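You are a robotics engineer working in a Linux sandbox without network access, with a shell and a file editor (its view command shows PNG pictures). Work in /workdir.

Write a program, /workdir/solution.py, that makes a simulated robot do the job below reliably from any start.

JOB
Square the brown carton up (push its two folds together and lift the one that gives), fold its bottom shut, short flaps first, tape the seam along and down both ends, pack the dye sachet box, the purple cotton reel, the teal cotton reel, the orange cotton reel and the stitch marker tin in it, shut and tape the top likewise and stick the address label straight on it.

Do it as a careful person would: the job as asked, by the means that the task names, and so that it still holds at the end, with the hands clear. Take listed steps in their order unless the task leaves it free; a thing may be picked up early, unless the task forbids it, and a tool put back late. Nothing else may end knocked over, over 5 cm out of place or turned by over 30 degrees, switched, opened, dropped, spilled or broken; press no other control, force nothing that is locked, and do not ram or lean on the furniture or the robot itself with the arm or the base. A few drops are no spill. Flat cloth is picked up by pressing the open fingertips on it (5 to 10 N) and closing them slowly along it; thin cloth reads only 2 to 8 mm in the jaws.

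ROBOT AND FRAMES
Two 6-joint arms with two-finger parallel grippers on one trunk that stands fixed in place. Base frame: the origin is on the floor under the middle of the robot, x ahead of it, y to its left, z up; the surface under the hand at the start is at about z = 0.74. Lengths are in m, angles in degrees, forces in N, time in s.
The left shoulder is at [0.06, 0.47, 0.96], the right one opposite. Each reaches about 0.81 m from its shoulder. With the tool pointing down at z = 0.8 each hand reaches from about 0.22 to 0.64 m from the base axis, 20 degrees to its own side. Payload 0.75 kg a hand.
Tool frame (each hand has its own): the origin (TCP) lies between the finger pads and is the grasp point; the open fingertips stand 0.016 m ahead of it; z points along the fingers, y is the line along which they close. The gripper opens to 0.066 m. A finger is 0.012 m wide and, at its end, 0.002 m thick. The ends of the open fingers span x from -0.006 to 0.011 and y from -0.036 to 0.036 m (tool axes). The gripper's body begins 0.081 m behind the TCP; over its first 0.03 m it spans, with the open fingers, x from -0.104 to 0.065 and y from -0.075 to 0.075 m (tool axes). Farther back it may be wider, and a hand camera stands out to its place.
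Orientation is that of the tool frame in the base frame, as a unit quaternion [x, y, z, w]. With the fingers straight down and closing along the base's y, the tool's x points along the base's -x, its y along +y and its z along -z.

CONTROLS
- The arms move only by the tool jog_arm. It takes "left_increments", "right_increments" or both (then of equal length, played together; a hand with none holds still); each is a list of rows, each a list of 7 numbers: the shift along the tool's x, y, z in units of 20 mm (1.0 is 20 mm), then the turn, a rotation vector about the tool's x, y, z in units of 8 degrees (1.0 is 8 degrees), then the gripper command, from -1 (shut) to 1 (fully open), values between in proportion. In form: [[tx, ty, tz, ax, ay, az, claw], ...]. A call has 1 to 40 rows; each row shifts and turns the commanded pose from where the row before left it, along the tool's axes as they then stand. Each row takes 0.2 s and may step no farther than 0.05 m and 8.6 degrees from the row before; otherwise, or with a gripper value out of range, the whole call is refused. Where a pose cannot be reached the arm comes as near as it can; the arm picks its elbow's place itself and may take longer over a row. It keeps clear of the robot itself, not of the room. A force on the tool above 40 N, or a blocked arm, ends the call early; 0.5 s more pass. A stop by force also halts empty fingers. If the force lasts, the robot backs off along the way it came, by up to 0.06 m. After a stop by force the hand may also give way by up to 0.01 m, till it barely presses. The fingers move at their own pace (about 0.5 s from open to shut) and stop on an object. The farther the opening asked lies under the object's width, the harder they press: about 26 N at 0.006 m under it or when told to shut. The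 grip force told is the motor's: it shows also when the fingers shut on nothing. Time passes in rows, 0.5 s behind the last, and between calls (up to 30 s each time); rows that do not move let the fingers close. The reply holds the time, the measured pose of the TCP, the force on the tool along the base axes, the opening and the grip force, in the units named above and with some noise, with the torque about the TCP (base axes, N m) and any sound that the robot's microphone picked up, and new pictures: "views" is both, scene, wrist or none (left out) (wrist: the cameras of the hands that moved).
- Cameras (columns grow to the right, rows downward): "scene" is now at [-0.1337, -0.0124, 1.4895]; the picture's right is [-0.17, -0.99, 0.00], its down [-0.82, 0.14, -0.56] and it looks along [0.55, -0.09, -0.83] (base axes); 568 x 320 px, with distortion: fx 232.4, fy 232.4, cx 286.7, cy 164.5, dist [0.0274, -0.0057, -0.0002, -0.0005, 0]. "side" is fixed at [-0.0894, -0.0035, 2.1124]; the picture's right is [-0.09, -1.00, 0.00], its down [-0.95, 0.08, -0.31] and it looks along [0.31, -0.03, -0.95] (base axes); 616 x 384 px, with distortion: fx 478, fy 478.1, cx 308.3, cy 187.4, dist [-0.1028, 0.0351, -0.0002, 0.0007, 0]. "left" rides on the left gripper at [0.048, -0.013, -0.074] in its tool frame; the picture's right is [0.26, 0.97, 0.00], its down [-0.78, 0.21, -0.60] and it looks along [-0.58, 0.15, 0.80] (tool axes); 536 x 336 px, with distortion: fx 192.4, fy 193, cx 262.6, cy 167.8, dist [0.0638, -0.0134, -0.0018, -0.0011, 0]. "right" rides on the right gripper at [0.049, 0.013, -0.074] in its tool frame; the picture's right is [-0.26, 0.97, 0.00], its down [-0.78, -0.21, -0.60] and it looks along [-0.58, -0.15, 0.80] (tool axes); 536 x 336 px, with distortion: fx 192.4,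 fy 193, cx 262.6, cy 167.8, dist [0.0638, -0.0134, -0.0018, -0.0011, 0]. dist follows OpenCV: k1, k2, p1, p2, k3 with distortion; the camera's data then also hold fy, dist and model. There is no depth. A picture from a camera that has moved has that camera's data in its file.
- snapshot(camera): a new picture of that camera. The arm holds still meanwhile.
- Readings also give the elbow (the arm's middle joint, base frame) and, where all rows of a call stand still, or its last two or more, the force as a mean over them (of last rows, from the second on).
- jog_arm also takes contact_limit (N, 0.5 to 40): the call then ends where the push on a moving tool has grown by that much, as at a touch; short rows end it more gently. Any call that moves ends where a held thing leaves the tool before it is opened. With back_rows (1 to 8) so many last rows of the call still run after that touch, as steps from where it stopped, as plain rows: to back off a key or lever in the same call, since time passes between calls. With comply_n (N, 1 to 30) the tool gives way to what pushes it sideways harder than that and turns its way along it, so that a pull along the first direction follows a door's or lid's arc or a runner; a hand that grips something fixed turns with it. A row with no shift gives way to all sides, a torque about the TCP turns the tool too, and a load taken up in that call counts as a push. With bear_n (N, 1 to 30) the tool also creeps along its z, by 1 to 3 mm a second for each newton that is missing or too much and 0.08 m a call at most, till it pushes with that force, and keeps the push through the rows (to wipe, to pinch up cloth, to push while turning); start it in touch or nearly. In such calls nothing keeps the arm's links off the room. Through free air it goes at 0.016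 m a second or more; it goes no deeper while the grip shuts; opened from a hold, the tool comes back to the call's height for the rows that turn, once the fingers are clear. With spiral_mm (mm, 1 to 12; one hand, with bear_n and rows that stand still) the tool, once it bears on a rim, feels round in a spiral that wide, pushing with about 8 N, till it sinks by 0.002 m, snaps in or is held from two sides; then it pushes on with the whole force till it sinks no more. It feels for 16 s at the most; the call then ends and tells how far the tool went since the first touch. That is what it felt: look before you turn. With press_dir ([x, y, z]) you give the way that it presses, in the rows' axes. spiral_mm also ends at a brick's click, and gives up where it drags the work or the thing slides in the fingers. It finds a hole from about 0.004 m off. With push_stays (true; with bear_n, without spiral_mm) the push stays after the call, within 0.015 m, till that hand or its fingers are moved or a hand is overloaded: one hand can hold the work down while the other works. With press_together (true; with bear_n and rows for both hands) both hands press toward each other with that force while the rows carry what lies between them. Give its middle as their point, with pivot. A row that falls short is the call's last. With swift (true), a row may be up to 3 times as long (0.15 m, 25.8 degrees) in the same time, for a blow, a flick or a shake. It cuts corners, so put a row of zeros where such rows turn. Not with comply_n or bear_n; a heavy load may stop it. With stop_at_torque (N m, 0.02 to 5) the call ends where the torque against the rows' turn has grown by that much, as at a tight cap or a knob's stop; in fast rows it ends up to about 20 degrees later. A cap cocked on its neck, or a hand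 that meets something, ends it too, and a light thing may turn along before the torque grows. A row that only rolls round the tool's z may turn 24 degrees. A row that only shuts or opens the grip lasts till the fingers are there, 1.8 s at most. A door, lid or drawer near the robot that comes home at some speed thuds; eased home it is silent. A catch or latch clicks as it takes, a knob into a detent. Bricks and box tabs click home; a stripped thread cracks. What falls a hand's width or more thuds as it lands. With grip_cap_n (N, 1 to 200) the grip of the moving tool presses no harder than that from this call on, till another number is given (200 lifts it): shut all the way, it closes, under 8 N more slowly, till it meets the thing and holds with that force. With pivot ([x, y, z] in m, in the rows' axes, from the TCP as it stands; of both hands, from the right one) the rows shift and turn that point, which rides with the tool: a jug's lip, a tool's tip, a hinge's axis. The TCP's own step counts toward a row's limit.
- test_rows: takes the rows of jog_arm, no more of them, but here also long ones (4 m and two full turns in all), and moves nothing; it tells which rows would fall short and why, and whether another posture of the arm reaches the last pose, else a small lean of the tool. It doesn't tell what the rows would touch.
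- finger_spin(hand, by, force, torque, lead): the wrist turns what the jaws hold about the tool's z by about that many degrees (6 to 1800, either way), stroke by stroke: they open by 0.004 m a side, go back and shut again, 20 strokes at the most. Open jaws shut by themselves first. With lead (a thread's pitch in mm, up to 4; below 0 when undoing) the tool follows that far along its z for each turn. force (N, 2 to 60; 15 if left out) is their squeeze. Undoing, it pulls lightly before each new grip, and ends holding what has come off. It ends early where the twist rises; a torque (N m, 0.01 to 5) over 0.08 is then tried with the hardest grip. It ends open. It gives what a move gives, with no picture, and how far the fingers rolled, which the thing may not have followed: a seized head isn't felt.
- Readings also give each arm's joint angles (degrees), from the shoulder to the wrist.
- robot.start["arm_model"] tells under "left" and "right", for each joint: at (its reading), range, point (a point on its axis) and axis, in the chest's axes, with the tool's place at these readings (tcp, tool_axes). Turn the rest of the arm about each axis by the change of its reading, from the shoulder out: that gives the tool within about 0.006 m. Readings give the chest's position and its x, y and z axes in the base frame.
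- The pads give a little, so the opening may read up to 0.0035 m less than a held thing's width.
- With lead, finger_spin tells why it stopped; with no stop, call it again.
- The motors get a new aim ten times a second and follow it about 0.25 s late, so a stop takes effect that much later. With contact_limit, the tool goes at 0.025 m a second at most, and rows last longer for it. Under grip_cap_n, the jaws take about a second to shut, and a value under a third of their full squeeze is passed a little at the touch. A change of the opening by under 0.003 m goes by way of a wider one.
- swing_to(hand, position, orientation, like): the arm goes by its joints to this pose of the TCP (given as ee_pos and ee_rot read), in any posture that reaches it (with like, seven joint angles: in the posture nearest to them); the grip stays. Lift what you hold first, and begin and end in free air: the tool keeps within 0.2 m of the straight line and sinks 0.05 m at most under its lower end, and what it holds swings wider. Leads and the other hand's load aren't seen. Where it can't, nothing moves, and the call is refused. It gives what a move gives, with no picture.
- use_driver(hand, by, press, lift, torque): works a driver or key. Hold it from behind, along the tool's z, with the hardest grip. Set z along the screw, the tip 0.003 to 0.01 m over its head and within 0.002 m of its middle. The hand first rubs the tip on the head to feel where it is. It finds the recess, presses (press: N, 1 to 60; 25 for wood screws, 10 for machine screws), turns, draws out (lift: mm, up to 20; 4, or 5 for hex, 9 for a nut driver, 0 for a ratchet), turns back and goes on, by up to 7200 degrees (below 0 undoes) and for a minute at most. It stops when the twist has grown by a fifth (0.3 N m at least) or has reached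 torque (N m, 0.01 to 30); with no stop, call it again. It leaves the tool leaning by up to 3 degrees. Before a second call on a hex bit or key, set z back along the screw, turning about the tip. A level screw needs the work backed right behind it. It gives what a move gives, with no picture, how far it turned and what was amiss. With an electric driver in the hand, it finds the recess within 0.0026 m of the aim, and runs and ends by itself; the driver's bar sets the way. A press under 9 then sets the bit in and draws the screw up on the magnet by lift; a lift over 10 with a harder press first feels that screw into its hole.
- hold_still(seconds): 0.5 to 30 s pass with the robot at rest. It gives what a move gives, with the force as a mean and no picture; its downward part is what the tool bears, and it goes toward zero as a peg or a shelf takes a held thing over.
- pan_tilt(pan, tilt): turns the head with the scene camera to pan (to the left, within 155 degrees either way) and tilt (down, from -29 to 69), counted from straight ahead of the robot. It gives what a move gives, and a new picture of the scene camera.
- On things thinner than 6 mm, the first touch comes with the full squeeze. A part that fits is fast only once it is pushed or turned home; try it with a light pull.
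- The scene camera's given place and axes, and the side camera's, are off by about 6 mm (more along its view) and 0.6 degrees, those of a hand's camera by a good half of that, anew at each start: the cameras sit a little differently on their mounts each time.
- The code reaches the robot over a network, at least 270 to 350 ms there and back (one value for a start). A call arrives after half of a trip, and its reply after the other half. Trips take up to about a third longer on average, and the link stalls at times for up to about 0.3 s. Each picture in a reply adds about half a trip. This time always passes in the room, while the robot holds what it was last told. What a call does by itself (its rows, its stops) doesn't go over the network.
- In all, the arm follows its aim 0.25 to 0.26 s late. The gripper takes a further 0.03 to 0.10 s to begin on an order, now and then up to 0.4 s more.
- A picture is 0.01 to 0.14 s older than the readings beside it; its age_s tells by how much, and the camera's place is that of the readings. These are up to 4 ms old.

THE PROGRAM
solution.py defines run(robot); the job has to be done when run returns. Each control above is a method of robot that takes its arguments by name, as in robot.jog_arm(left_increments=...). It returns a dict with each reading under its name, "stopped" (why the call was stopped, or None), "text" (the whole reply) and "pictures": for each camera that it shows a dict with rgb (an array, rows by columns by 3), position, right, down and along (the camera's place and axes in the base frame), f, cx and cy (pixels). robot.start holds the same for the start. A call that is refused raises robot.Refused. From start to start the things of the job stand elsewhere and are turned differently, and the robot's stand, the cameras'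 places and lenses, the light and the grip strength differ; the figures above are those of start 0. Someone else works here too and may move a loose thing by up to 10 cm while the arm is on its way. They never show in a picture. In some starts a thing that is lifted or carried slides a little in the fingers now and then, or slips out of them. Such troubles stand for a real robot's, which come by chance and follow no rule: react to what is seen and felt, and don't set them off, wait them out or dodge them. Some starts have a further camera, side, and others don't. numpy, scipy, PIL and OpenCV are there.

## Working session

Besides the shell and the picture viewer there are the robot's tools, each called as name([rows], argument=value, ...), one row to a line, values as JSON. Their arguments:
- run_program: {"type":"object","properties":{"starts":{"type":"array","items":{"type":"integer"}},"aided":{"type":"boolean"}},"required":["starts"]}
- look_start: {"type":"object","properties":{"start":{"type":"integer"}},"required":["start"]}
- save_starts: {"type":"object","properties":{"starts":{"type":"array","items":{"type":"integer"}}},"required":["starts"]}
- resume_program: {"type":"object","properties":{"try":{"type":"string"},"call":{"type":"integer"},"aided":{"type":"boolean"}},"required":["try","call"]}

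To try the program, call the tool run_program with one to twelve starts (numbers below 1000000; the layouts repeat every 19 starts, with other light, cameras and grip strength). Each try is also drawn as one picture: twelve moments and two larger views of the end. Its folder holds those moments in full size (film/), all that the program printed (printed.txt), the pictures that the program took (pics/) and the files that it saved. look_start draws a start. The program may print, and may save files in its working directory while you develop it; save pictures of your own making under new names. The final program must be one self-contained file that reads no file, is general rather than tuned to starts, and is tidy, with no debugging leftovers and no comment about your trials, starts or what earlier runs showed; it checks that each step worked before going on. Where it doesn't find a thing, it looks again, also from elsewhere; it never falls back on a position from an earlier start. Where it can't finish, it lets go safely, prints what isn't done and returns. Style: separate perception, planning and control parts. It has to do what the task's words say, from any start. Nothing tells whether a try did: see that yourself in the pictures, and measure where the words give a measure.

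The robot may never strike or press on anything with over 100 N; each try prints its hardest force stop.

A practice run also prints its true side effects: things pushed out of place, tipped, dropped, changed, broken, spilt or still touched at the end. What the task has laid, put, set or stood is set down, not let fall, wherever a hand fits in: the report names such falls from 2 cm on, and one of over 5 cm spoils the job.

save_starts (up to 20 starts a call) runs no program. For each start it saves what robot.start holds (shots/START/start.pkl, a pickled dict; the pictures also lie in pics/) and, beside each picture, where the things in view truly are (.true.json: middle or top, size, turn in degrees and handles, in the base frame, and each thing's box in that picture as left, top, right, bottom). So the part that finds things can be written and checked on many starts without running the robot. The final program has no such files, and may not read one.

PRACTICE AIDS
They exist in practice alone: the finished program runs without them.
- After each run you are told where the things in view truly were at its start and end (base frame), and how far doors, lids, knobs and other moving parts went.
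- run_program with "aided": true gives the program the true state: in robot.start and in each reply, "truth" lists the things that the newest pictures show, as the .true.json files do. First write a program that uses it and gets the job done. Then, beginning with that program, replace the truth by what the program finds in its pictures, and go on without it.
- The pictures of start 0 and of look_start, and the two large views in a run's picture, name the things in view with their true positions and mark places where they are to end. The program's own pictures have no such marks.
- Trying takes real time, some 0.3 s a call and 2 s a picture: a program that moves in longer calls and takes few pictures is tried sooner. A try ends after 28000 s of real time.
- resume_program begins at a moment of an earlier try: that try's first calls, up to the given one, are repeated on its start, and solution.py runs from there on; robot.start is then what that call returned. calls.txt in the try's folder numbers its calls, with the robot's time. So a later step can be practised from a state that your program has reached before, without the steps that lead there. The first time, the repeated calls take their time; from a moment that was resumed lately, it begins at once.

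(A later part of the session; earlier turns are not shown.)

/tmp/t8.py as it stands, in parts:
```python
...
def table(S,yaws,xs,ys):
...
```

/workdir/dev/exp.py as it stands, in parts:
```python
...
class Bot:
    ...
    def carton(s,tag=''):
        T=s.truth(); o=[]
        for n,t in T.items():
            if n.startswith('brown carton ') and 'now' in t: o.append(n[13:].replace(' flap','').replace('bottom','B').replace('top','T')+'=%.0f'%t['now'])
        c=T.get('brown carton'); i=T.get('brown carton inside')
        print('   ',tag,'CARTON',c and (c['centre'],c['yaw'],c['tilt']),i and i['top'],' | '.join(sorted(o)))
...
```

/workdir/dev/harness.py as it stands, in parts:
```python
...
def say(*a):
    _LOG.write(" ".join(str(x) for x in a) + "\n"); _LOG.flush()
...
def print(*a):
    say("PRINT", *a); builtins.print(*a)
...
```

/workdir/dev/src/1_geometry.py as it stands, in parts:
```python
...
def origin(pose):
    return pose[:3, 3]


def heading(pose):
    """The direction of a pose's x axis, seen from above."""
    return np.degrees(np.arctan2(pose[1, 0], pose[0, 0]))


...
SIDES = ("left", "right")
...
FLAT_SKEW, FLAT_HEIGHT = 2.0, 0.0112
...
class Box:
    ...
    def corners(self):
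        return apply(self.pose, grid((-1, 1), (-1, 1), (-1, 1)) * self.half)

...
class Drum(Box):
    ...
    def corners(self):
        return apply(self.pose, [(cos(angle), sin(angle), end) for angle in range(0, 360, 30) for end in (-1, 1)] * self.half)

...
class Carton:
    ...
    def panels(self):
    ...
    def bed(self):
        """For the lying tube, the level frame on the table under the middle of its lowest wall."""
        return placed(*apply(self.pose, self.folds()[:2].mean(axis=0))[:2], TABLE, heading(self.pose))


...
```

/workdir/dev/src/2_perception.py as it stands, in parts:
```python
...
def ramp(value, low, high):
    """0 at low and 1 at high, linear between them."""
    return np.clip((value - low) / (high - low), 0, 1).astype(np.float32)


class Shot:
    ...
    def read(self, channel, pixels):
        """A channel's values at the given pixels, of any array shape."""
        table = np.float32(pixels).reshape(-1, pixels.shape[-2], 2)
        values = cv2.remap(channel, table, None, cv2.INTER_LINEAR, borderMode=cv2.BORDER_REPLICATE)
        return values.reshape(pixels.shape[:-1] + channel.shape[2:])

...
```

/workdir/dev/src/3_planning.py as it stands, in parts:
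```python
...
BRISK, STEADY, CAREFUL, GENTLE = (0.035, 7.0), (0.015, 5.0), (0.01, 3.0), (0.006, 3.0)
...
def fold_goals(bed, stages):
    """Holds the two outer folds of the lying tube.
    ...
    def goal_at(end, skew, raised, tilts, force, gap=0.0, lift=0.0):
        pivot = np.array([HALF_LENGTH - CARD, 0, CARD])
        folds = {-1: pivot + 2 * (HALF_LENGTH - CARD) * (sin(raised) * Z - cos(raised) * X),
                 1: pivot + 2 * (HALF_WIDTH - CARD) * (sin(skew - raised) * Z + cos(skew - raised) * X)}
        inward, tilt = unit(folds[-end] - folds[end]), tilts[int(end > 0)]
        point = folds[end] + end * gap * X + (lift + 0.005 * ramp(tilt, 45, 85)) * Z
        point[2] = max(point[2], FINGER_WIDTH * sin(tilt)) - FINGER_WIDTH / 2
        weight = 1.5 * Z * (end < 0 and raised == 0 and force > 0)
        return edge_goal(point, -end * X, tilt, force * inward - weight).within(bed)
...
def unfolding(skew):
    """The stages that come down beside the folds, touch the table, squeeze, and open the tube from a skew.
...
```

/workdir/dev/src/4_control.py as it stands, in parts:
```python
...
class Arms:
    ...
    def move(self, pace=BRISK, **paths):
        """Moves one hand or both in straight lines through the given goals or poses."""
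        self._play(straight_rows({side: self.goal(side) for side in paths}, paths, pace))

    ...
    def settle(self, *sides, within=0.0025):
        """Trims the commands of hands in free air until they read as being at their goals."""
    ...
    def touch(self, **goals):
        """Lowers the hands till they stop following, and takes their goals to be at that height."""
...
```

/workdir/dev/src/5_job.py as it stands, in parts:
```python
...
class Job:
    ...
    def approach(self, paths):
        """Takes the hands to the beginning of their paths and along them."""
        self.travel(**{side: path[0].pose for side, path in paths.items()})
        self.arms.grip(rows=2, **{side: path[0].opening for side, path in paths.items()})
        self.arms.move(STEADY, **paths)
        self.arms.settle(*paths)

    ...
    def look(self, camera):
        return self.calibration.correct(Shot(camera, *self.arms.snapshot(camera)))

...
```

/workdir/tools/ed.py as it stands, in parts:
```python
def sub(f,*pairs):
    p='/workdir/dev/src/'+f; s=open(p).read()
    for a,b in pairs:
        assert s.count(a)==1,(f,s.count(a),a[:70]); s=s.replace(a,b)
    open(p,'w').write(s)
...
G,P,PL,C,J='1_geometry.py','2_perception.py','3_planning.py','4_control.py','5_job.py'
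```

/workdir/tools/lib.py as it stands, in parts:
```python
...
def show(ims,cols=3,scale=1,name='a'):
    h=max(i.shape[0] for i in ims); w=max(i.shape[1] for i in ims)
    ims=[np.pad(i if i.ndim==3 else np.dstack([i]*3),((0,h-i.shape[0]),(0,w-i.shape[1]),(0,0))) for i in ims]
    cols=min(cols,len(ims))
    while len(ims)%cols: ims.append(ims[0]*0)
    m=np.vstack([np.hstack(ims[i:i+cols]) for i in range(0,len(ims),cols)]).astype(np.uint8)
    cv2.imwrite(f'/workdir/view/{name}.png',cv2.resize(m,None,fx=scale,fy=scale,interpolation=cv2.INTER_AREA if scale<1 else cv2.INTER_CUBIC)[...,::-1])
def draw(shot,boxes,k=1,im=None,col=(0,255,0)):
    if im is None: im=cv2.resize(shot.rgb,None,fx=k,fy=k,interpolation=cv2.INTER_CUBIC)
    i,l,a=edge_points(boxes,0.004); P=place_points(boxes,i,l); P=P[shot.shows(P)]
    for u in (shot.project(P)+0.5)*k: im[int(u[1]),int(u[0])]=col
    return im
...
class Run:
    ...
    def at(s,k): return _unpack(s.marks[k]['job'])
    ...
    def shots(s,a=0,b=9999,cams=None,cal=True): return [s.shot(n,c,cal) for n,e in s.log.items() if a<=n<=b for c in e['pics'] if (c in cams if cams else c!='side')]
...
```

```bash
cd /workdir; sed -n 301,510p dev/src/5_job.py
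```

```text
        self.approach({"right": approach})
        self.expect(replace(self.carton, pose=motion @ self.carton.pose))
        self.arms.touch(right=touch)
        self.arms.move(GENTLE, right=drag)
        self.arms.move(STEADY, right=leave)
        self.observe_carton()

    def draw_in(self):
        self.observe_carton()
        for _ in range(3):
            bed = self.carton.bed()
            distance, angle = apart(bed, self.stations.bed)
            if distance < 0.01 and angle < 4:
                return
            self.drag(bed @ shift(HALF_WIDTH, 0, FLAT_HEIGHT), self.stations.bed @ inverse(bed))
        raise Failure("the flat carton does not follow the fingers")

    def square(self):
        arms, bed = self.arms, self.carton.bed()
        if self.carton.skew < 74:
            approach, touch, squeeze, bend = (fold_goals(bed, part) for part in unfolding(self.carton.skew if self.carton.skew > 6 else FLAT_SKEW))
            self.approach(approach)
            arms.settle(*SIDES, within=0.0015)
            self.expect(*(lying_carton(bed, skew) for skew in (82, 62, 42, 22)))
            arms.touch(**touch)
            arms.move(GENTLE, **squeeze)
            arms.move(GENTLE, **bend)
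            arms.move(CAREFUL, **fold_goals(bed, FOLD_LEAVE))
            self.observe_carton()
        if not 74 <= self.carton.skew <= 106:
            raise Failure("the carton did not stay square")

    def turn_over(self, stages, turned):
        approach, squeeze, carry, release = map(wall_goals, stages)
        self.approach(approach)
        self.expect(turned)
        self.arms.move(GENTLE, **squeeze)
        self.arms.move(STEADY, **carry)
        self.arms.move(GENTLE, **release)
        self.observe_carton()

    def stand_up(self):
        if self.carton.lying:
            standing = replace(standing_carton(self.stations.pack), skew=self.carton.skew)
            self.turn_over(standing_up(self.carton, standing), standing)
        if self.carton.lying:
            raise Failure("the carton is still lying")

    def turn_upright(self):
        if self.carton.lower != SHUT:
            upright = replace(standing_carton(self.stations.pack, SHUT), skew=180 - self.carton.skew)
            self.turn_over(turning_upright(self.carton, upright), upright)
        if self.carton.lower != SHUT:
            raise Failure("the carton is still upside down")

    def fold_short_flaps(self, place):
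        """Folds the short flaps in, and carries the carton by them to where it is taped."""
        arms, rim = self.arms, self.carton.rim
        approach, sweep, pinch = map(short_flap_goals, short_flap_fold(rim))
        folded = self.carton.with_flaps(short=98)
        self.approach(approach)
        self.expect(folded)
        arms.move(CAREFUL, **sweep)
        arms.move(GENTLE, **pinch)
        if not all(1.6 * CARD < arms.opening(side) < 4 * CARD for side in SIDES):
            raise Failure("the fingers did not pinch the short flaps to their walls")
        self.carton, self.doubts = replace(folded, pose=place).resting(), [folded]
        carry, release = map(short_flap_goals, short_flap_carry(rim, self.carton.rim))
        arms.move(CAREFUL, **carry)
        arms.move(STEADY, **release)
        self.observe_carton()

    def bend_long_flaps(self, goals, stages, rest):
        """Returns the angles at which the flaps have come to rest."""
        approach, bend, back = (goals(self.carton.rim, part) for part in stages)
        self.approach(approach)
        self.expect(self.carton.with_flaps(long=rest), self.carton.with_flaps(long=rest / 2))
        self.arms.move(GENTLE, **bend)
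        self.arms.move(STEADY, **back)
        self.observe_carton()
        return self.carton.upper[::2]

    def fold_long_flaps(self):
        if min(self.bend_long_flaps(long_flap_goals, long_flap_fold(min(self.carton.upper[::2])), 46)) < 32:
            raise Failure("the long flaps did not stay folded")

    def spread_long_flaps(self):
        if max(self.bend_long_flaps(spreading_goals, long_flap_spread(), SPREAD)) > -25:
            raise Failure("the long flaps did not stay open")

    # ---- Taping

    def take_gun(self):
        arms, place = self.arms, self.places["tape gun"]
        grasp = gun_grasp(place, self.obstacles("tape gun"))
        self.travel(right=gun_view(place, grasp))
        grasp = self.sight("tape gun", "right") @ grasp
        arms.move(STEADY, right=[shift(z=0.07) @ grasp, shift(z=0.02) @ grasp])
        arms.move(GENTLE, right=grasp)
        self.gun_grip = HANGING_GRIP
        self.take("right", "tape gun", gun_load(self.gun_grip), 0.17)

    def roll(self, stages, pace=GENTLE):
        """Draws the gun through the stages and returns what was heard."""
        self.arms.sounds.clear()
        self.arms.move(pace, right=roller_goals(self.carton.rim, self.gun_grip, stages))
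        gun_state(self)  #DEV
        return self.arms.sounds

    def tape(self):
        arms, rim = self.arms, self.carton.rim
        self.take_gun()
        self.travel(right=roller_goal(rim, self.gun_grip, *TAPE_BESIDE).pose)
        hold = seam_hold(rim)
        self.travel(left=hold[0].pose)
        self.expect(replace(self.carton, upper=SHUT))
        arms.move(STEADY, left=hold[1])
        arms.move(GENTLE, left=hold[2])
        self.roll(TAPE_READY, STEADY)
        grip = locate_gun([self.look("left"), self.look("scene")], arms.pose("right"), self.gun_grip)
        if grip is not None:
            self.gun_grip = grip
        self.roll(TAPE_FAR_WALL)
        self.roll(TAPE_FAR_HALF)
        arms.move(STEADY, left=seam_hold(rim, -0.095)[1])
        self.travel(left=side_hold(rim)[0].pose)
        arms.move(STEADY, left=side_hold(rim))
        self.roll(TAPE_NEAR_HALF)
        self.roll(TAPE_NEAR_WALL)
        self.roll(TAPE_CUT)
        self.roll(TAPE_LEAVE, STEADY)
        self.travel(right=roller_goal(rim, self.gun_grip, *TAPE_BESIDE).pose)
        arms.move(STEADY, left=side_hold(rim)[::-1])
        self.put_back("right")
        self.observe_carton()
        self.check_tape()

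    def check_tape(self):
        rim = self.carton.rim
        eyes = {side: apply(rim, grid(-OUTWARD[side] * np.array([0.2, 0.17]), OUTWARD[side] * np.array([0.12, 0.16]), (0.12, 0.17))) for side in SIDES}
        shares = taped_shares(self.look_at(origin(rim), eyes), rim)
        say("   tape", shares.round(2))  #DEV
        if shares.min() < 0.85 or self.carton.upper != SHUT:
            raise Failure("the tape does not run along the seam and down both ends")

    # ---- The label

    def make_way_for_label(self):
        """Slides the carton to where the label can be taken and laid on it; returns how far askew the fingers take it."""
        for _ in range(3):
            place = self.carton.place()
            askew, spot = choose_labelling(place, self.places, self.table)
            say("   askew", askew, origin(spot)[:2].round(2), spot is place)  #DEV
            if spot is place:
                break
            self.drag(self.carton.rim, spot @ inverse(place))
        return askew

    def take_label(self, askew):
        arms = self.arms
        middle = origin(self.places["address label"]) + (LABEL_HEIGHT - TABLE) * Z
        eyes = [middle + (-0.08, 0.02, up) for up in (0.17, 0.22)]
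        self.travel(left=lookout("left", middle, eyes, self.obstacles(), arms.goal("left").pose))
        self.sight("address label", "left")
        frame = shift(z=LABEL_HEIGHT - TABLE) @ self.places["address label"]
        self.approach({"left": label_goals(frame, askew, LABEL_APPROACH)})
        arms.settle("left", within=0.0015)
        self.look("left")  #DEV
        arms.move(GENTLE, left=label_goals(frame, askew, LABEL_PINCH + LABEL_PEEL))
        arms.hands["left"].load = LABEL_LOAD
        self.look("left")  #DEV

    def label(self):
        askew = self.make_way_for_label()
        arms, rim = self.arms, self.carton.rim
        frame = rim @ LABEL_ON_RIM
        self.travel(right=HOME["right"])
        self.take_label(askew)
        self.approach({"right": smoothing_goals(frame, SMOOTH_READY)})
        self.approach({"left": label_goals(frame, askew, LABEL_ARRIVE)})
        arms.settle("left", within=0.0015)
        self.look("left"), self.look("right"), self.look("scene")  #DEV
        arms.move(GENTLE, left=label_goals(frame, askew, LABEL_LAY))
        arms.move(CAREFUL, right=smoothing_goals(frame, SMOOTH_HOLD))
        arms.move(GENTLE, left=label_goals(frame, askew, LABEL_LEAVE))
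        arms.hands["left"].load = None
        self.look("right")  #DEV
        hold = seam_hold(rim, -0.095)
        self.approach({"left": hold[:2]})
        arms.move(GENTLE, left=hold[2])
        arms.move(GENTLE, right=smoothing_goals(frame, SMOOTH_RUB))
        arms.move(STEADY, right=smoothing_goals(frame, SMOOTH_READY), left=hold[1])
        self.observe_carton()


def run(robot):
    job = Job(robot)
    steps = job.steps()
    for index, (_, step) in enumerate(steps):
        try:
            job.persist(step)
        except Failure as failure:
            print(f"Stopped: {failure}. Not done: {', '.join(what for what, _ in steps[index:])}.")
            with suppress(Failure):
                job.let_go()
            return
    print("The carton is packed, taped and labelled.")
```

```bash
cd /workdir; ls runs | tail -8; cat tools/q.sh; cat tools/v.py; V=1 tools/q.sh 068_start3 2 | head -60
```

```text
063_start10
063_start15
063_start3
067_start0
068_start0
068_start10
068_start15
068_start3
# q.sh run from-step [to-step] : compact log (no call lines unless V=1)
f=$(ls -d /workdir/runs/$1*|head -1)/log.txt
awk -v a="$2" -v b="${3:-99}" '/^== /{on=($2>=a && $2<=b)} on||/^EXC/' $f | { [ -n "$V" ] && cat || grep -v "^[0-9]"; } | cut -c1-${W:-200}
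# v.py run first last [cams|none] [n] : log lines and a montage
exec(open('/workdir/tools/lib.py').read())
a=sys.argv[1:]; R=Run(a[0]); lo=int(a[1]) if len(a)>1 else 0; hi=int(a[2]) if len(a)>2 else 9999
on=lo==0
for l in open(R.dir+'/log.txt'):
    w=l.split(' ')[0]
    if w.isdigit(): on=lo<=int(w)<=hi
    if (on and not(" snap " in l and len(a)>3) and not (os.environ.get("Q") and l[0].isdigit())) or l.startswith('EXC'): print(l.rstrip()[:200])
cams=a[3].split(',') if len(a)>3 else ['none']
S=R.shots(lo,hi,cams); N=int(a[4]) if len(a)>4 else 12
if len(S)>N: S=[S[i] for i in np.linspace(0,len(S)-1,N).round().astype(int)]
ims=[]
for s in S:
    im=s.rgb
    if s.name in('scene','side'):
        P=np.array([0.36,-0.1,0.85]); u=s.project(P); k=200/(s.focal[0]/length(s.eye-P)*0.36)
        im=cv2.warpAffine(im,np.array([[k,0,200-u[0]*k],[0,k,130-u[1]*k]]),(400,260),flags=cv2.INTER_CUBIC)
    else: im=cv2.resize(im,(400,251),interpolation=cv2.INTER_AREA)
    im=im.copy(); cv2.putText(im,f'{s.n} {s.name}',(3,14),0,0.5,(255,255,0),1); ims.append(im)
if ims: show(ims,4 if len(ims)>6 else 3)
== 2 square the carton (call 138)
140 t294 approach:1886 jog_ | l [ 0.323 -0.06   0.818] e[-2 -2  1] r0.3 | r [ 0.328 -0.476  0.817] e[0 0 0] r0.3
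141 t296 approach:1887 jog_ | l [ 0.324 -0.058  0.766] e[-2 -1  1] r0.2 | r [ 0.327 -0.477  0.766] e[0 0 1] r0.2
142 t297 square:2136 jog_ | l [ 0.326 -0.058  0.765] e[1 0 0] r0.2
      before in 0.952 around 0.00
144 t299 square:2138 jog_ | l [ 0.329 -0.061  0.761] e[ 4 -4  4] r1.2 | r [ 0.326 -0.477  0.757] e[-1  0  0] r0.4
145 t300 square:2138 jog_ | l [ 0.328 -0.061  0.761] e[ 3 -4  4] r1.1 | r [ 0.326 -0.477  0.757] e[-1  0  0] r0.4
146 t301 square:2138 jog_ | l [ 0.327 -0.06   0.759] e[ 2 -3  2] r0.6 | r [ 0.327 -0.477  0.76 ] e[ 0 -1  3] r0.3
147 t302 square:2138 jog_ | l [ 0.327 -0.06   0.761] e[ 2 -3  4] r0.6
      touch l 0.1 r 1.7
148 t305 square:2139 jog_ | l [ 0.321 -0.076  0.759] e[-4 -4  2] r0.3 F[-8 22  3] T0.27 | r [ 0.327 -0.458  0.764] e[0 3 1] r0.3 F[ 5 -8 -6] T0.21
149 t314 square:2140 jog_ | l [ 0.324 -0.086  0.83 ] e[ -2  55 -78] r23.0 F[ 5 -8 -4] T0.25 | r [ 0.325 -0.363  0.892] e[ -1 -52  -3] r25.3 F[0 0 3] T0.29
150 t318 square:2140 jog_ | l [ 0.324 -0.143  0.906] e[-1 -1 -2] r0.4 F[-1  1 -5] T0.25 | r [ 0.325 -0.31   0.896] e[-1  1  1] r0.3 F[ 1 -1  4] T0.30
151 t325 square:2141 jog_ | l [ 0.326 -0.038  0.814] e[ 1 -2  4] r0.6 | r [ 0.328 -0.361  0.96 ] e[1 0 0] r0.2
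152 t326 look_at:2022 jog_ | l [ 0.326 -0.038  0.814] e[ 1 -1  4] r0.5 | r [ 0.327 -0.361  0.96 ] e[1 0 1] r0.3
      confirm in 0.497 around 0.28 79 0.86
      confirm in 0.531 around 0.30 91 0.84
      confirm in 0.978 around 0.01 325 0.99
   carton [ 0.3196 -0.2852  0.7461] -84.9 2.3 [0. 0. 0. 0.]
    orange cotton reel None 0.16
    stitch marker tin None 0.08
PRINT Trying again: the carton did not stay square.
   @ square:2144
159 t344 look_at:2022 jog_ | l [0.298 0.58  1.063] e[-2  0  3] r0.2 | r [ 0.299 -0.58   1.062] e[-1  0  2] r0.3
      confirm in 0.974 around 0.02 332 1.00
   carton [ 0.3193 -0.2864  0.746 ] -84.9 2.3 [0. 0. 0. 0.]
    orange cotton reel None 0.06
    stitch marker tin None 0.17
165 t358 approach:1886 jog_ | l [ 0.301 -0.079  0.82 ] e[ 0 -2  3] r0.5 | r [ 0.34  -0.495  0.816] e[ 2  0 -1] r0.2
166 t360 approach:1887 jog_ | l [ 0.3   -0.078  0.766] e[-1  0  1] r0.2 | r [ 0.338 -0.494  0.764] e[ 0  1 -1] r0.2
      before in 0.944 around 0.00
168 t362 square:2138 jog_ | l [ 0.299 -0.076  0.755] e[-2  2 -2] r0.4 | r [ 0.338 -0.495  0.757] e[0 1 0] r0.2
169 t363 square:2138 jog_ | l [ 0.299 -0.076  0.756] e[-1  1 -1] r0.4 | r [ 0.337 -0.495  0.757] e[-1  1  0] r0.3
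170 t364 square:2138 jog_ | l [ 0.299 -0.077  0.758] e[-1  1  1] r0.4 | r [ 0.338 -0.495  0.759] e[0 0 2] r0.5
      touch l -0.2 r 1.2
171 t367 square:2139 jog_ | l [ 0.294 -0.102  0.764] e[ -8 -10   7] r1.1 F[-5 16  4] T0.07 | r [ 0.336 -0.472  0.763] e[-1  8  1] r0.8 F[ 5 -6 -5] T0.35
172 t376 square:2140 jog_ | l [ 0.3   -0.107  0.836] e[ -8  54 -72] r20.9 F[ 2 -6 -3] T0.24 | r [ 0.326 -0.381  0.892] e[  3 -50  -3] r23.8 F[-1  0  2] T0.24
173 t380 square:2140 jog_ | l [ 0.306 -0.164  0.911] e[-3 -2  3] r0.4 F[-4  8  3] T0.25 | r [ 0.323 -0.329  0.896] e[0 2 1] r0.4 F[2 0 3] T0.36
174 t387 square:2141 jog_ | l [ 0.3   -0.058  0.814] e[ 1 -1  4] r0.5 | r [ 0.328 -0.379  0.96 ] e[0 1 1] r0.4
175 t388 look_at:2022 jog_ | l [ 0.3   -0.058  0.814] e[ 1 -1  4] r0.5 | r [ 0.328 -0.379  0.961] e[1 1 1] r0.4
      confirm in 0.537 around 0.15 80 0.88
      confirm in 0.544 around 0.15 78 0.87
      confirm in 0.854 around 0.00 129 0.67
      confirm in 0.978 around 0.01 326 1.00
   carton [ 0.3195 -0.2764  0.7457] -83.1 2.1 [0. 0. 0. 0.]
    teal cotton reel None 0.30
    orange cotton reel None 0.13
    stitch marker tin None 0.25
PRINT Trying again: the carton did not stay square.
   @ square:2144
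182 t406 look_at:2022 jog_ | l [0.295 0.579 1.061] e[-5 -1  1] r0.3 | r [ 0.302 -0.581  1.062] e[ 2 -1  2] r0.1
      confirm in 0.972 around 0.03 316 0.99
   carton [ 0.3193 -0.2769  0.7458] -83.2 2.2 [0. 0. 0. 0.]
    orange cotton reel None 0.18
    stitch marker tin None 0.08
188 t421 approach:1886 jog_ | l [ 0.295 -0.07   0.816] e[ 0 -1 -1] r0.2 | r [ 0.344 -0.484  0.816] e[ 0  1 -1] r0.2
189 t423 approach:1887 jog_ | l [ 0.294 -0.069  0.766] e[ 0 -1  1] r0.3 | r [ 0.345 -0.484  0.765] e[1 1 0] r0.2
      before in 0.936 around 0.00
191 t425 square:2138 jog_ | l [ 0.294 -0.069  0.758] e[0 0 1] r0.3 | r [ 0.344 -0.484  0.757] e[0 1 0] r0.1
192 t426 square:2138 jog_ | l [ 0.294 -0.068  0.757] e[-1  1  0] r0.2 | r [ 0.344 -0.484  0.757] e[0 1 0] r0.2
```

```bash
cd /workdir; cat tools/lib.py tools/ed.py tools/mk.py
```

```text
# shared by the offline tools: the program's parts, and access to recorded runs
import sys,glob,os,pickle,json,time
for _f in sorted(glob.glob('/workdir/dev/src/[1-5]_*.py')): exec(compile(open(_f).read(),_f,'exec'))
say=print
np.set_printoptions(precision=4,suppress=True,linewidth=200)
def truth_of(s):
    T={}
    for f in glob.glob(f'/workdir/shots/{s}/pics/*.true.json'):
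        for t in json.load(open(f))['things']: T[t['name']]=t
    return T
def readpose(r,h):
    p=shift(*r[h+'_ee_pos']); p[:3,:3]=Rotation.from_quat(r[h+'_ee_rot']).as_matrix(); return p
def show(ims,cols=3,scale=1,name='a'):
    h=max(i.shape[0] for i in ims); w=max(i.shape[1] for i in ims)
    ims=[np.pad(i if i.ndim==3 else np.dstack([i]*3),((0,h-i.shape[0]),(0,w-i.shape[1]),(0,0))) for i in ims]
    cols=min(cols,len(ims))
    while len(ims)%cols: ims.append(ims[0]*0)
    m=np.vstack([np.hstack(ims[i:i+cols]) for i in range(0,len(ims),cols)]).astype(np.uint8)
    cv2.imwrite(f'/workdir/view/{name}.png',cv2.resize(m,None,fx=scale,fy=scale,interpolation=cv2.INTER_AREA if scale<1 else cv2.INTER_CUBIC)[...,::-1])
def draw(shot,boxes,k=1,im=None,col=(0,255,0)):
    if im is None: im=cv2.resize(shot.rgb,None,fx=k,fy=k,interpolation=cv2.INTER_CUBIC)
    i,l,a=edge_points(boxes,0.004); P=place_points(boxes,i,l); P=P[shot.shows(P)]
    for u in (shot.project(P)+0.5)*k: im[int(u[1]),int(u[0])]=col
    return im
def _unpack(o):
    if isinstance(o, dict) and "__c" in o:
        x = object.__new__(globals()[o["__c"]]); x.__dict__.update(_unpack(o["d"])); return x
    if isinstance(o, dict): return {k: _unpack(v) for k, v in o.items()}
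    if isinstance(o, (list, tuple, set)): return type(o)(_unpack(v) for v in o)
    return o
class Run:
    def __init__(s,name='-'):
        s.dir=sorted(glob.glob('/workdir/runs/*'))[-1] if name=='-' else name if '/' in name else sorted(glob.glob(f'/workdir/runs/{name}*'))[0]
        d=pickle.load(open(s.dir+'/log.pkl','rb')); s.log={e['n']:e for e in d['log']}; s.marks=d['marks']; s.job=_unpack(d['job']); s.name=s.dir.split('/')[-1]
        last=next((e['r'] for e in s.log.values() if 'left_ee_pos' in e['r']),{})
        for e in s.log.values(): last=e['r']=dict({k:v for k,v in last.items() if k!='truth'},**e['r'])
    def at(s,k): return _unpack(s.marks[k]['job'])
    def shot(s,n,c=None,cal=True):
        e=s.log[n]; c=c or next(iter(e['pics'])); p=dict(e['pics'][c]); p['rgb']=cv2.imdecode(np.frombuffer(p['rgb'],np.uint8),1)
        x=Shot(c,p,joints_for(c,readpose(e['r'],c)) if c in SIDES else None); x.n=n
        return s.job.calibration.correct(x) if cal and c!='side' else x
    def shots(s,a=0,b=9999,cams=None,cal=True): return [s.shot(n,c,cal) for n,e in s.log.items() if a<=n<=b for c in e['pics'] if (c in cams if cams else c!='side')]
    def truth(s,a=0,b=9999): return {t['name']:t for n,e in s.log.items() if a<=n<=b for t in e['r'].get('truth',[])}
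def true_gun(T,G0):
    g=T.get("red tape gun")
    if not g: return None
    d=np.array(g["handles"][0])-g["centre"]
    def res(x):
        G=spin(x)@G0
        return np.r_[(G[:3,:3]@[-0.0934,-0.017,0]-d)*1000,np.degrees(np.arccos(np.clip(G[2,2],-1,1)))-g["tilt"],wrap(heading(G)-g["yaw"])*np.hypot(G[0,0],G[1,0])*0.5]
    G=spin(least_squares(res,np.zeros(3)+0.1).x)@G0; G[:3,3]=g["centre"]; return G
def hand_at(R,n,h): return tool_pose(h,joints_for(h,readpose(R.log[n]['r'],h))+R.job.calibration.offsets[h])
def recalibrate(R):
    """Calibration from the run's survey pictures with the present code."""
    n=R.marks[1]['n'] if 1 in R.marks else 43; S=R.shots(0,min(n,43),cal=False); C=Calibration(); C.balance(S[:1])
    flat=search_carton([C.correct(S[0])],lying_carton(placed(0.35,-0.1,TABLE,-90)),0.25,range(-40,41,4))
    S=R.shots(0,min(n,43),cal=False); C.balance(S); carton,m=C.solve(S,flat); R.job.calibration=C; return carton,S,m
def sub(f,*pairs):
    p='/workdir/dev/src/'+f; s=open(p).read()
    for a,b in pairs:
        assert s.count(a)==1,(f,s.count(a),a[:70]); s=s.replace(a,b)
    open(p,'w').write(s)
def between(f,a,b,new):
    p='/workdir/dev/src/'+f; s=open(p).read(); assert s.count(a)==1,(f,s.count(a),a); i=s.index(a); j=s.index(b,i) if b else len(s)
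    open(p,'w').write(s[:i]+new+s[j:])
G,P,PL,C,J='1_geometry.py','2_perception.py','3_planning.py','4_control.py','5_job.py'
# mk.py [final] [stop=N] [watch=scene|both] [from=RUN:STEP] [extra=file] -> solution.py
import sys,glob,pickle,base64,py_compile
o=dict(a.split('=') if '=' in a else (a,1) for a in sys.argv[1:])
src=''.join(open(f).read() for f in sorted(glob.glob('/workdir/dev/src/[1-5]_*.py')))
if 'final' in o: src=''.join(l for l in src.splitlines(True) if '#DEV' not in l)
else:
    st=None
    if 'from' in o:
        r,k=o['from'].split(':'); run=glob.glob(f'/workdir/runs/{r}*')[0]; D=pickle.load(open(run+'/log.pkl','rb')); m=dict(k=99,n=D['log'][-1]['n'],name='end',job=D['job']) if k=='end' else D['marks'][int(k)]
        st=base64.b64encode(pickle.dumps(m)).decode(); print('resume',run.split('/')[-1],'call',m['n'],'step',m['name'])
    src+=open('/workdir/dev/harness.py').read()+f"\nSTOP={o.get('stop',99)}\nTRIES={o.get('tries',6)}\nWATCH={o.get('watch')!r}\nSTATE={st!r}\n"
    if 'extra' in o: src+=open(o['extra']).read()
open('/workdir/solution.py','w').write(src); py_compile.compile('/workdir/solution.py',doraise=True)
```

```bash
cd /workdir; cat > /tmp/s.py <<'E'
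exec(open('/workdir/tools/lib.py').read())
R=Run('068_start3')
for n in (137,143,153,154,155):
    e=R.log.get(n)
    if e: print(n,e['name'],list(e['pics']),[(t['name'],t.get('centre'),t.get('yaw'),t.get('tilt')) for t in e['r'].get('truth',[]) if t['name'] in('brown carton',)])
J=R.at(2)
print(origin(J.carton.bed()),heading(J.carton.bed()),J.table.corners()[:,:2].min(0),J.table.corners()[:,:2].max(0))
print(J.calibration.offsets)
for k,v in J.places.items(): print(k,origin(v)[:2],round(heading(v)))
S=R.shots(130,156)
ims=[draw(s,J.carton.panels()) for s in S if s.n in (135,136,137,143,153,154)]
show(ims,3,0.9)
E
python3 /tmp/s.py
```

```text
137 snapshot ['right'] [('brown carton', [0.319, -0.193, 0.742], -90.0, 0)]
143 snapshot ['scene'] [('brown carton', [0.319, -0.193, 0.742], -90.0, 0)]
153 jog_arm [] [('brown carton', [0.306, -0.212, 0.742], -85.0, 0)]
154 snapshot ['left'] [('brown carton', [0.306, -0.212, 0.742], -85.0, 0)]
155 snapshot ['right'] [('brown carton', [0.306, -0.212, 0.742], -85.0, 0)]
[ 0.3258 -0.192   0.74  ] -89.73853450119364 [ 0.22  -0.895] [0.8   0.275]
{'left': array([-0.0212,  0.096 , -0.2731,  0.259 , -1.8938, -3.0627]), 'right': array([-0.0649, -0.0785, -0.1074,  0.1166, -1.8327,  1.5643]), 'scene': array([0., 0., 0., 0., 0., 0.])}
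leaflet [ 0.55   -0.3191] -1
address label [0.47   0.0309] 0
tape gun [ 0.374  -0.6561] 11
purple cotton reel [0.315  0.1909] 0
dye sachet box [0.4 0.2] 90
teal cotton reel [0.475 0.2  ] 0
orange cotton reel [0.55  0.155] 0
stitch marker tin [0.595 0.23 ] 0
```

View /workdir/view/a.png

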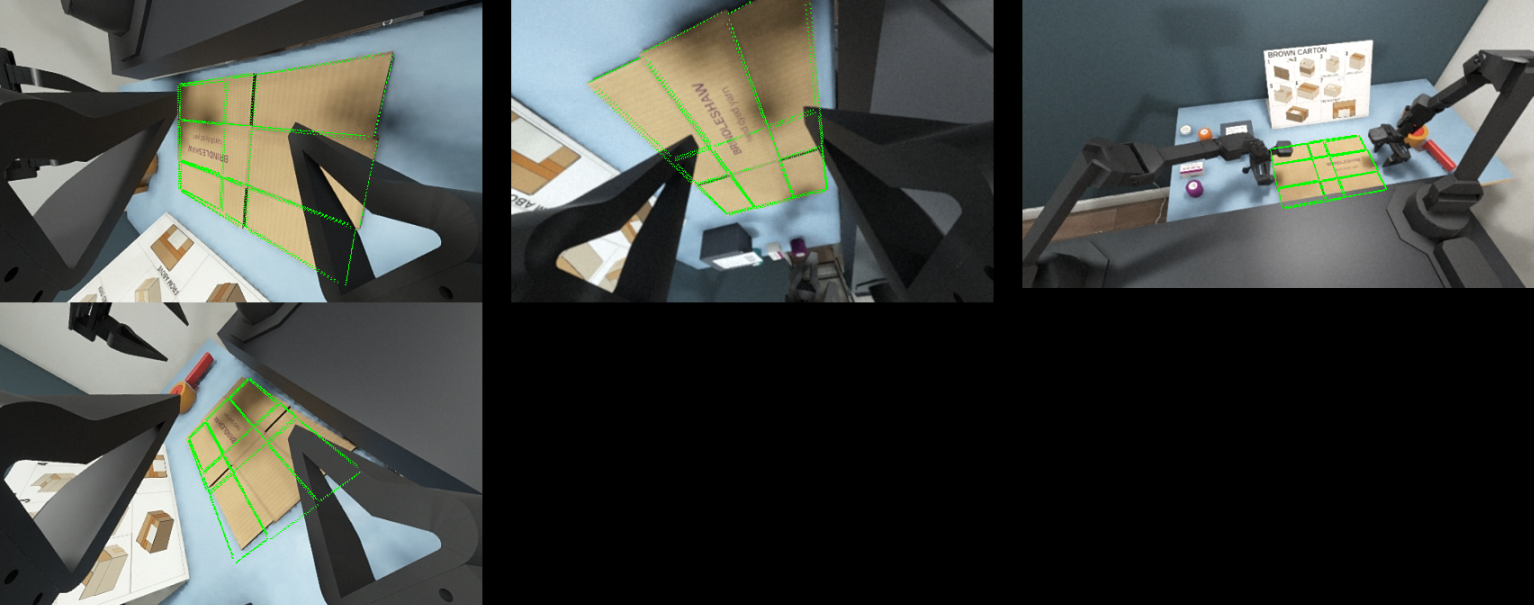

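```bash
cd /workdir; cat > dev/x6.py <<'E'
def extra(job):
    arms, bed = job.arms, job.carton.bed()
    a, t, s, b = unfolding(FLAT_SKEW)
    job.approach(fold_goals(bed, a))
    arms.settle(*SIDES, within=0.0015)
    arms.touch(**fold_goals(bed, t))
    for stage in s + b[:4]:
        say(stage)
        arms.move(GENTLE, **fold_goals(bed, [stage]))
        job.look("left"); job.look("right")
        T = {t["name"]: t for t in arms.robot.last.get("truth", [])}
        say("    ", T["brown carton"]["centre"], T["brown carton"]["yaw"], T["brown carton"]["tilt"])
E
python3 tools/mk.py from=068_start3:2 stop=2 extra=dev/x6.py
```

```text
resume 068_start3 call 138 step square the carton
```

resume_program(try="068_start3", call=138, aided=true)

```text
start 3: the program ran to its end; ended at 319 s after 30 calls; force stops 0; side effects: none; picture: runs/069_start3/film.png
truly, at the start (base frame, m): brown carton middle [0.342, -0.245, 0.742], turned -90.0 degrees; dye sachet box middle [0.337, 0.106, 0.755], turned 144.0 degrees; brown carton inside top [0.297, -0.245, 0.818], turned -90.0 degrees; purple cotton reel middle [0.311, 0.19, 0.761], turned -174.0 degrees; teal cotton reel middle [0.237, 0.03, 0.761], turned -80.0 degrees; orange cotton reel middle [0.364, -0.047, 0.761], turned -165.0 degrees; stitch marker tin middle [0.432, -0.097, 0.753], turned 177.0 degrees; address label middle [0.462, 0.03, 0.815], turned -90.0 degrees; label feeder middle [0.488, 0.03, 0.777], turned -90.0 degrees; brown carton back wall middle [0.342, -0.395, 0.751], turned to 178.0 degrees (shut 90.0, open 0.0); brown carton back top flap middle [0.431, -0.395, 0.751], turned to 0.0 degrees (shut 90.0, open 0.0); brown carton front top flap middle [0.431, -0.245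, 0.742], turned to 0.0 degrees (shut 90.0, open 0.0); brown carton left wall middle [0.342, -0.21, 0.748], turned to 2.0 degrees (shut 90.0, open 0.0); brown carton left top flap middle [0.427, -0.21, 0.748], turned to 0.0 degrees (shut 90.0, open 0.0); brown carton back bottom flap middle [0.253, -0.395, 0.751], turned to 0.0 degrees (shut 90.0, open 0.0); brown carton front bottom flap middle [0.253, -0.245, 0.742], turned to 0.0 degrees (shut 90.0, open 0.0)
truly, at the end (base frame, m): brown carton middle [0.314, -0.208, 0.742], turned -88.0 degrees; dye sachet box middle [0.392, 0.201, 0.755], turned 90.0 degrees; brown carton inside top [0.27, -0.21, 0.818], turned -88.0 degrees; purple cotton reel middle [0.311, 0.19, 0.761], turned -174.0 degrees; teal cotton reel middle [0.469, 0.201, 0.761], turned 56.0 degrees; orange cotton reel middle [0.544, 0.156, 0.761], turned 150.0 degrees; stitch marker tin middle [0.587, 0.232, 0.753], turned 72.0 degrees; address label middle [0.462, 0.03, 0.815], turned -90.0 degrees; brown carton left wall middle [0.313, -0.173, 0.748], turned to 2.0 degrees (shut 90.0, open 0.0); brown carton right wall middle [0.32, -0.394, 0.744], turned to 2.0 degrees (shut 90.0, open 0.0); brown carton back wall middle [0.319, -0.358, 0.751], turned to 178.0 degrees (shut 90.0, open 0.0); brown carton left bottom flap middle [0.228, -0.176, 0.748], turned to 0.0 degrees (shut 90.0, open 0.0); brown carton left top flap middle [0.398, -0.171, 0.748], turned to 0.0 degrees (shut 90.0, open 0.0); brown carton right top flap middle [0.404, -0.391, 0.744], turned to -0.0 degrees (shut 90.0, open 0.0); brown carton back bottom flap middle [0.23, -0.361, 0.751], turned to 0.0 degrees (shut 90.0, open 0.0); brown carton back top flap middle [0.407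, -0.356, 0.751], turned to 0.0 degrees (shut 90.0, open 0.0)
truly, parts that move: brown carton back wall turns from 90 (shut) to 0 (open) degrees: 178 at the start, 178 to 178 on the way, 178 at the end; brown carton back top flap turns from 90 (shut) to 0 (open) degrees: 0 at the start, 0 to 0 on the way, 0 at the end; brown carton front top flap turns from 90 (shut) to 0 (open) degrees: 0 at the start, 0 to 0.1 on the way, 0.1 at the end; brown carton left wall turns from 90 (shut) to 0 (open) degrees: 2 at the start, 2 to 2 on the way, 2 at the end; brown carton left top flap turns from 90 (shut) to 0 (open) degrees: 0 at the start, 0 to 0 on the way, 0 at the end; brown carton back bottom flap turns from 90 (shut) to 0 (open) degrees: 0 at the start, 0 to 0 on the way, 0 at the end; brown carton front bottom flap turns from 90 (shut) to 0 (open) degrees: 0 at the start, 0 to 0.1 on the way, 0.1 at the end; brown carton left bottom flap turns from 90 (shut) to 0 (open) degrees: 0 at the start, 0 to 0 on the way, 0 at the end
```

```bash
cd /workdir; python3 tools/v.py 069 0 999 left,right 20 | cut -c1-190
```

```text
140 t292 approach:1886 jog_ | l [ 0.324 -0.059  0.817] e[-1 -2  0] r0.2 | r [ 0.327 -0.477  0.817] e[0 0 0] r0.3
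141 t294 approach:1887 jog_ | l [ 0.323 -0.058  0.766] e[-2 -1  1] r0.2 | r [ 0.327 -0.477  0.766] e[ 0 -1  0] r0.2
142 t295 extra:2423 jog_ | l [ 0.327 -0.057  0.764] e[ 1  0 -1] r0.2
143 t296 extra:2423 jog_ | l [ 0.325 -0.059  0.769] e[ 0 -2  4] r0.5
144 t298 extra:2423 jog_ | l [ 0.326 -0.055  0.761] e[ 0  2 -4] r0.4
145 t299 extra:2424 jog_ | l [ 0.325 -0.053  0.753] e[ 0  4 -4] r0.7 | r [ 0.326 -0.477  0.757] e[-1 -1  0] r0.2
146 t300 extra:2424 jog_ | l [ 0.325 -0.054  0.755] e[ 0  4 -2] r0.6 | r [ 0.326 -0.477  0.757] e[-1  0  0] r0.2
147 t301 extra:2424 jog_ | r [ 0.327 -0.478  0.759] e[-1 -1  2] r0.2
      touch l -0.3 r 1.3
(2.0, 0, (np.float64(14.0), np.float64(14.0)), 0, 0.012)
148 t302 extra:2427 jog_ | l [ 0.328 -0.057  0.757] e[3 3 0] r0.6 | r [ 0.327 -0.474  0.763] e[ 0 -1  1] r0.1
     [0.319, -0.193, 0.742] -90.0 0
(2.0, 0, (np.float64(14.0), np.float64(14.0)), 0)
151 t304 extra:2427 jog_ | l [ 0.333 -0.067  0.757] e[8 5 0] r0.6 | r [ 0.328 -0.461  0.763] e[1 1 1] r0.3
     [0.319, -0.193, 0.742] -90.0 0
(2.0, 0, (np.float64(14.0), np.float64(14.0)), np.float64(12.0))
154 t307 extra:2427 jog_ | l [ 0.323 -0.075  0.757] e[-2 -2  0] r0.1 F[-4 18  4] T0.18 | r [ 0.327 -0.458  0.764] e[0 4 1] r0.5 F[-1 -8 -5] T0.37
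     [0.318, -0.191, 0.742] -90.0 0
(10, 0, (14, 14), 12)
157 t310 extra:2427 jog_ | l [ 0.302 -0.088  0.76 ] e[-23 -16   3] r2.6 F[-5 12  2] T0.08 | r [ 0.323 -0.446  0.784] e[-4 13  1] r2.0 F[ 3  0 -7] T0.29
     [0.314, -0.206, 0.742] -88.0 0
(10, 0, (14, 14), 18)
160 t312 extra:2427 jog_ | l [ 0.294 -0.097  0.764] e[-32 -24   7] r3.6 F[-1  3  1] T0.25 | r [ 0.323 -0.44   0.785] e[-4 20  1] r3.1 F[ 5  0 -5] T0.20
     [0.314, -0.208, 0.742] -88.0 0
(20, 0, (14, 14), 14)
163 t315 extra:2427 jog_ | l [ 0.298 -0.094  0.762] e[-27 -22   5] r3.4 F[ 3 -8 -1] T0.25 | r [ 0.323 -0.437  0.809] e[-4 15  1] r2.1 F[ 0  0 -7] T0.34
     [0.314, -0.208, 0.742] -88.0 0
(35, 0, (20, 20), 9)
166 t318 extra:2427 jog_ | l [ 0.312 -0.084  0.767] e[-13 -13  10] r2.0 F[  9 -15  -6] T0.24 | r [ 0.324 -0.427  0.842] e[-3  9  0] r1.5 F[ 1  1 -6] T0.31
     [0.314, -0.208, 0.742] -88.0 0
```

View /workdir/view/a.png

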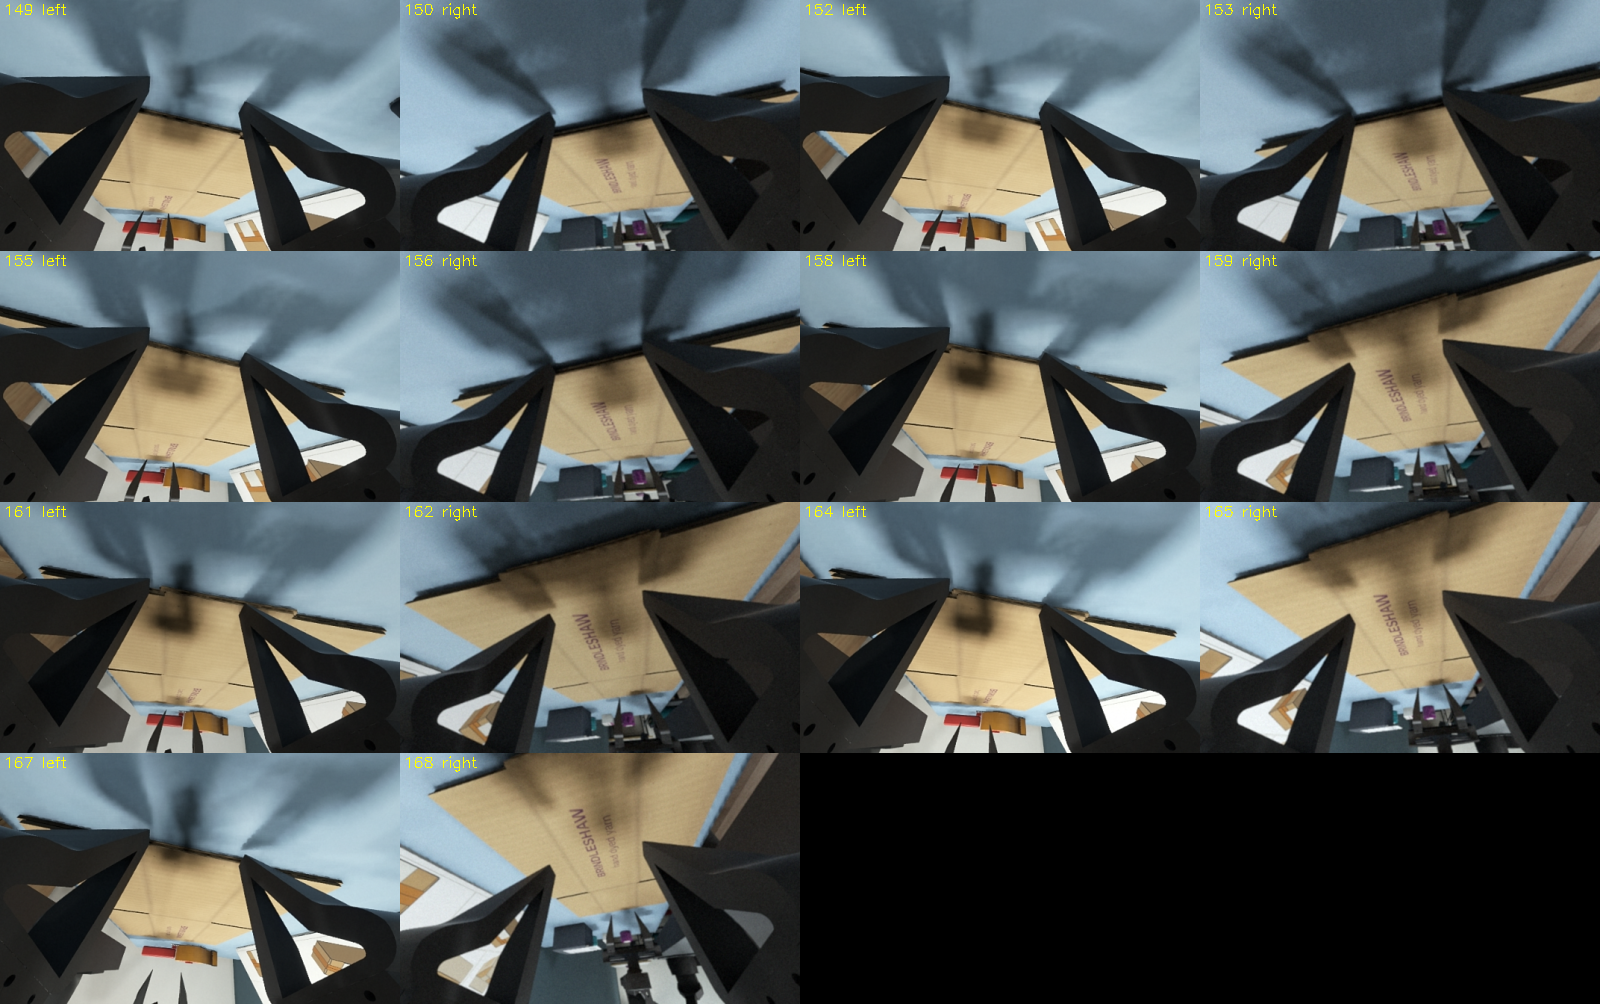

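```bash
cd /workdir; python3 - <<'E'
exec(open('tools/ed.py').read())
sub(PL,("(lift + 0.005 * ramp(tilt, 45, 85)) * Z","(lift + np.interp(tilt, (14, 45, 85), (-0.003, 0, 0.005))) * Z"))
E
sed -i 's/job.look("left"); job.look("right")/job.look("right")/' dev/x6.py
python3 tools/mk.py from=068_start3:2 stop=2 extra=dev/x6.py
```

```text
resume 068_start3 call 138 step square the carton
```

resume_program(try="068_start3", call=138, aided=true)

```text
start 3: the program ran to its end; ended at 315 s after 23 calls; force stops 0; side effects: yarn carton right is still touched; yarn carton back is still touched; yarn carton left is still touched; picture: runs/070_start3/film.png
truly, at the start (base frame, m): brown carton middle [0.342, -0.245, 0.742], turned -90.0 degrees; dye sachet box middle [0.337, 0.106, 0.755], turned 144.0 degrees; brown carton inside top [0.297, -0.245, 0.818], turned -90.0 degrees; purple cotton reel middle [0.311, 0.19, 0.761], turned -174.0 degrees; teal cotton reel middle [0.237, 0.03, 0.761], turned -80.0 degrees; orange cotton reel middle [0.364, -0.047, 0.761], turned -165.0 degrees; stitch marker tin middle [0.432, -0.097, 0.753], turned 177.0 degrees; address label middle [0.462, 0.03, 0.815], turned -90.0 degrees; label feeder middle [0.488, 0.03, 0.777], turned -90.0 degrees; brown carton back wall middle [0.342, -0.395, 0.751], turned to 178.0 degrees (shut 90.0, open 0.0); brown carton back top flap middle [0.431, -0.395, 0.751], turned to 0.0 degrees (shut 90.0, open 0.0); brown carton front top flap middle [0.431, -0.245, 0.742], turned to 0.0 degrees (shut 90.0, open 0.0); brown carton left wall middle [0.342, -0.21, 0.748], turned to 2.0 degrees (shut 90.0, open 0.0); brown carton left top flap middle [0.427, -0.21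, 0.748], turned to 0.0 degrees (shut 90.0, open 0.0); brown carton back bottom flap middle [0.253, -0.395, 0.751], turned to 0.0 degrees (shut 90.0, open 0.0); brown carton front bottom flap middle [0.253, -0.245, 0.742], turned to 0.0 degrees (shut 90.0, open 0.0)
truly, at the end (base frame, m): brown carton middle [0.318, -0.192, 0.742], turned -90.0 degrees; dye sachet box middle [0.392, 0.201, 0.755], turned 90.0 degrees; brown carton inside top [0.274, -0.193, 0.819], turned -90.0 degrees; purple cotton reel middle [0.311, 0.19, 0.761], turned -174.0 degrees; teal cotton reel middle [0.469, 0.201, 0.761], turned 56.0 degrees; orange cotton reel middle [0.544, 0.156, 0.761], turned 150.0 degrees; stitch marker tin middle [0.587, 0.232, 0.753], turned 72.0 degrees; address label middle [0.462, 0.03, 0.815], turned -90.0 degrees; brown carton left wall middle [0.318, -0.143, 0.789], turned to 34.4 degrees (shut 90.0, open 0.0); brown carton right wall middle [0.319, -0.366, 0.784], turned to 34.4 degrees (shut 90.0, open 0.0); brown carton left bottom flap middle [0.233, -0.144, 0.789], turned to 0.0 degrees (shut 90.0, open 0.0); brown carton left top flap middle [0.403, -0.143, 0.789], turned to 0.0 degrees (shut 90.0, open 0.0); brown carton back wall middle [0.319, -0.317, 0.83], turned to 145.6 degrees (shut 90.0, open 0.0); brown carton right top flap middle [0.404, -0.365, 0.784], turned to -0.0 degrees (shut 90.0, open 0.0); brown carton right bottom flap middle [0.234, -0.366, 0.784], turned to -0.0 degrees (shut 90.0, open 0.0); brown carton front bottom flap middle [0.23, -0.193, 0.743], turned to 0.1 degrees (shut 90.0, open 0.0)
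truly, parts that move: brown carton back wall turns from 90 (shut) to 0 (open) degrees: 178 at the start, 145.6 to 178 on the way, 145.6 at the end; brown carton back top flap turns from 90 (shut) to 0 (open) degrees: 0 at the start, 0 to 0 on the way, 0 at the end; brown carton front top flap turns from 90 (shut) to 0 (open) degrees: 0 at the start, 0 to 0 on the way, 0 at the end; brown carton left wall turns from 90 (shut) to 0 (open) degrees: 2 at the start, 2 to 34.4 on the way, 34.4 at the end; brown carton left top flap turns from 90 (shut) to 0 (open) degrees: 0 at the start, 0 to 0 on the way, 0 at the end; brown carton back bottom flap turns from 90 (shut) to 0 (open) degrees: 0 at the start, 0 to 0 on the way, 0 at the end; brown carton front bottom flap turns from 90 (shut) to 0 (open) degrees: 0 at the start, 0 to 0.1 on the way, 0.1 at the end; brown carton left bottom flap turns from 90 (shut) to 0 (open) degrees: 0 at the start, 0 to 0 on the way, 0 at the end
```

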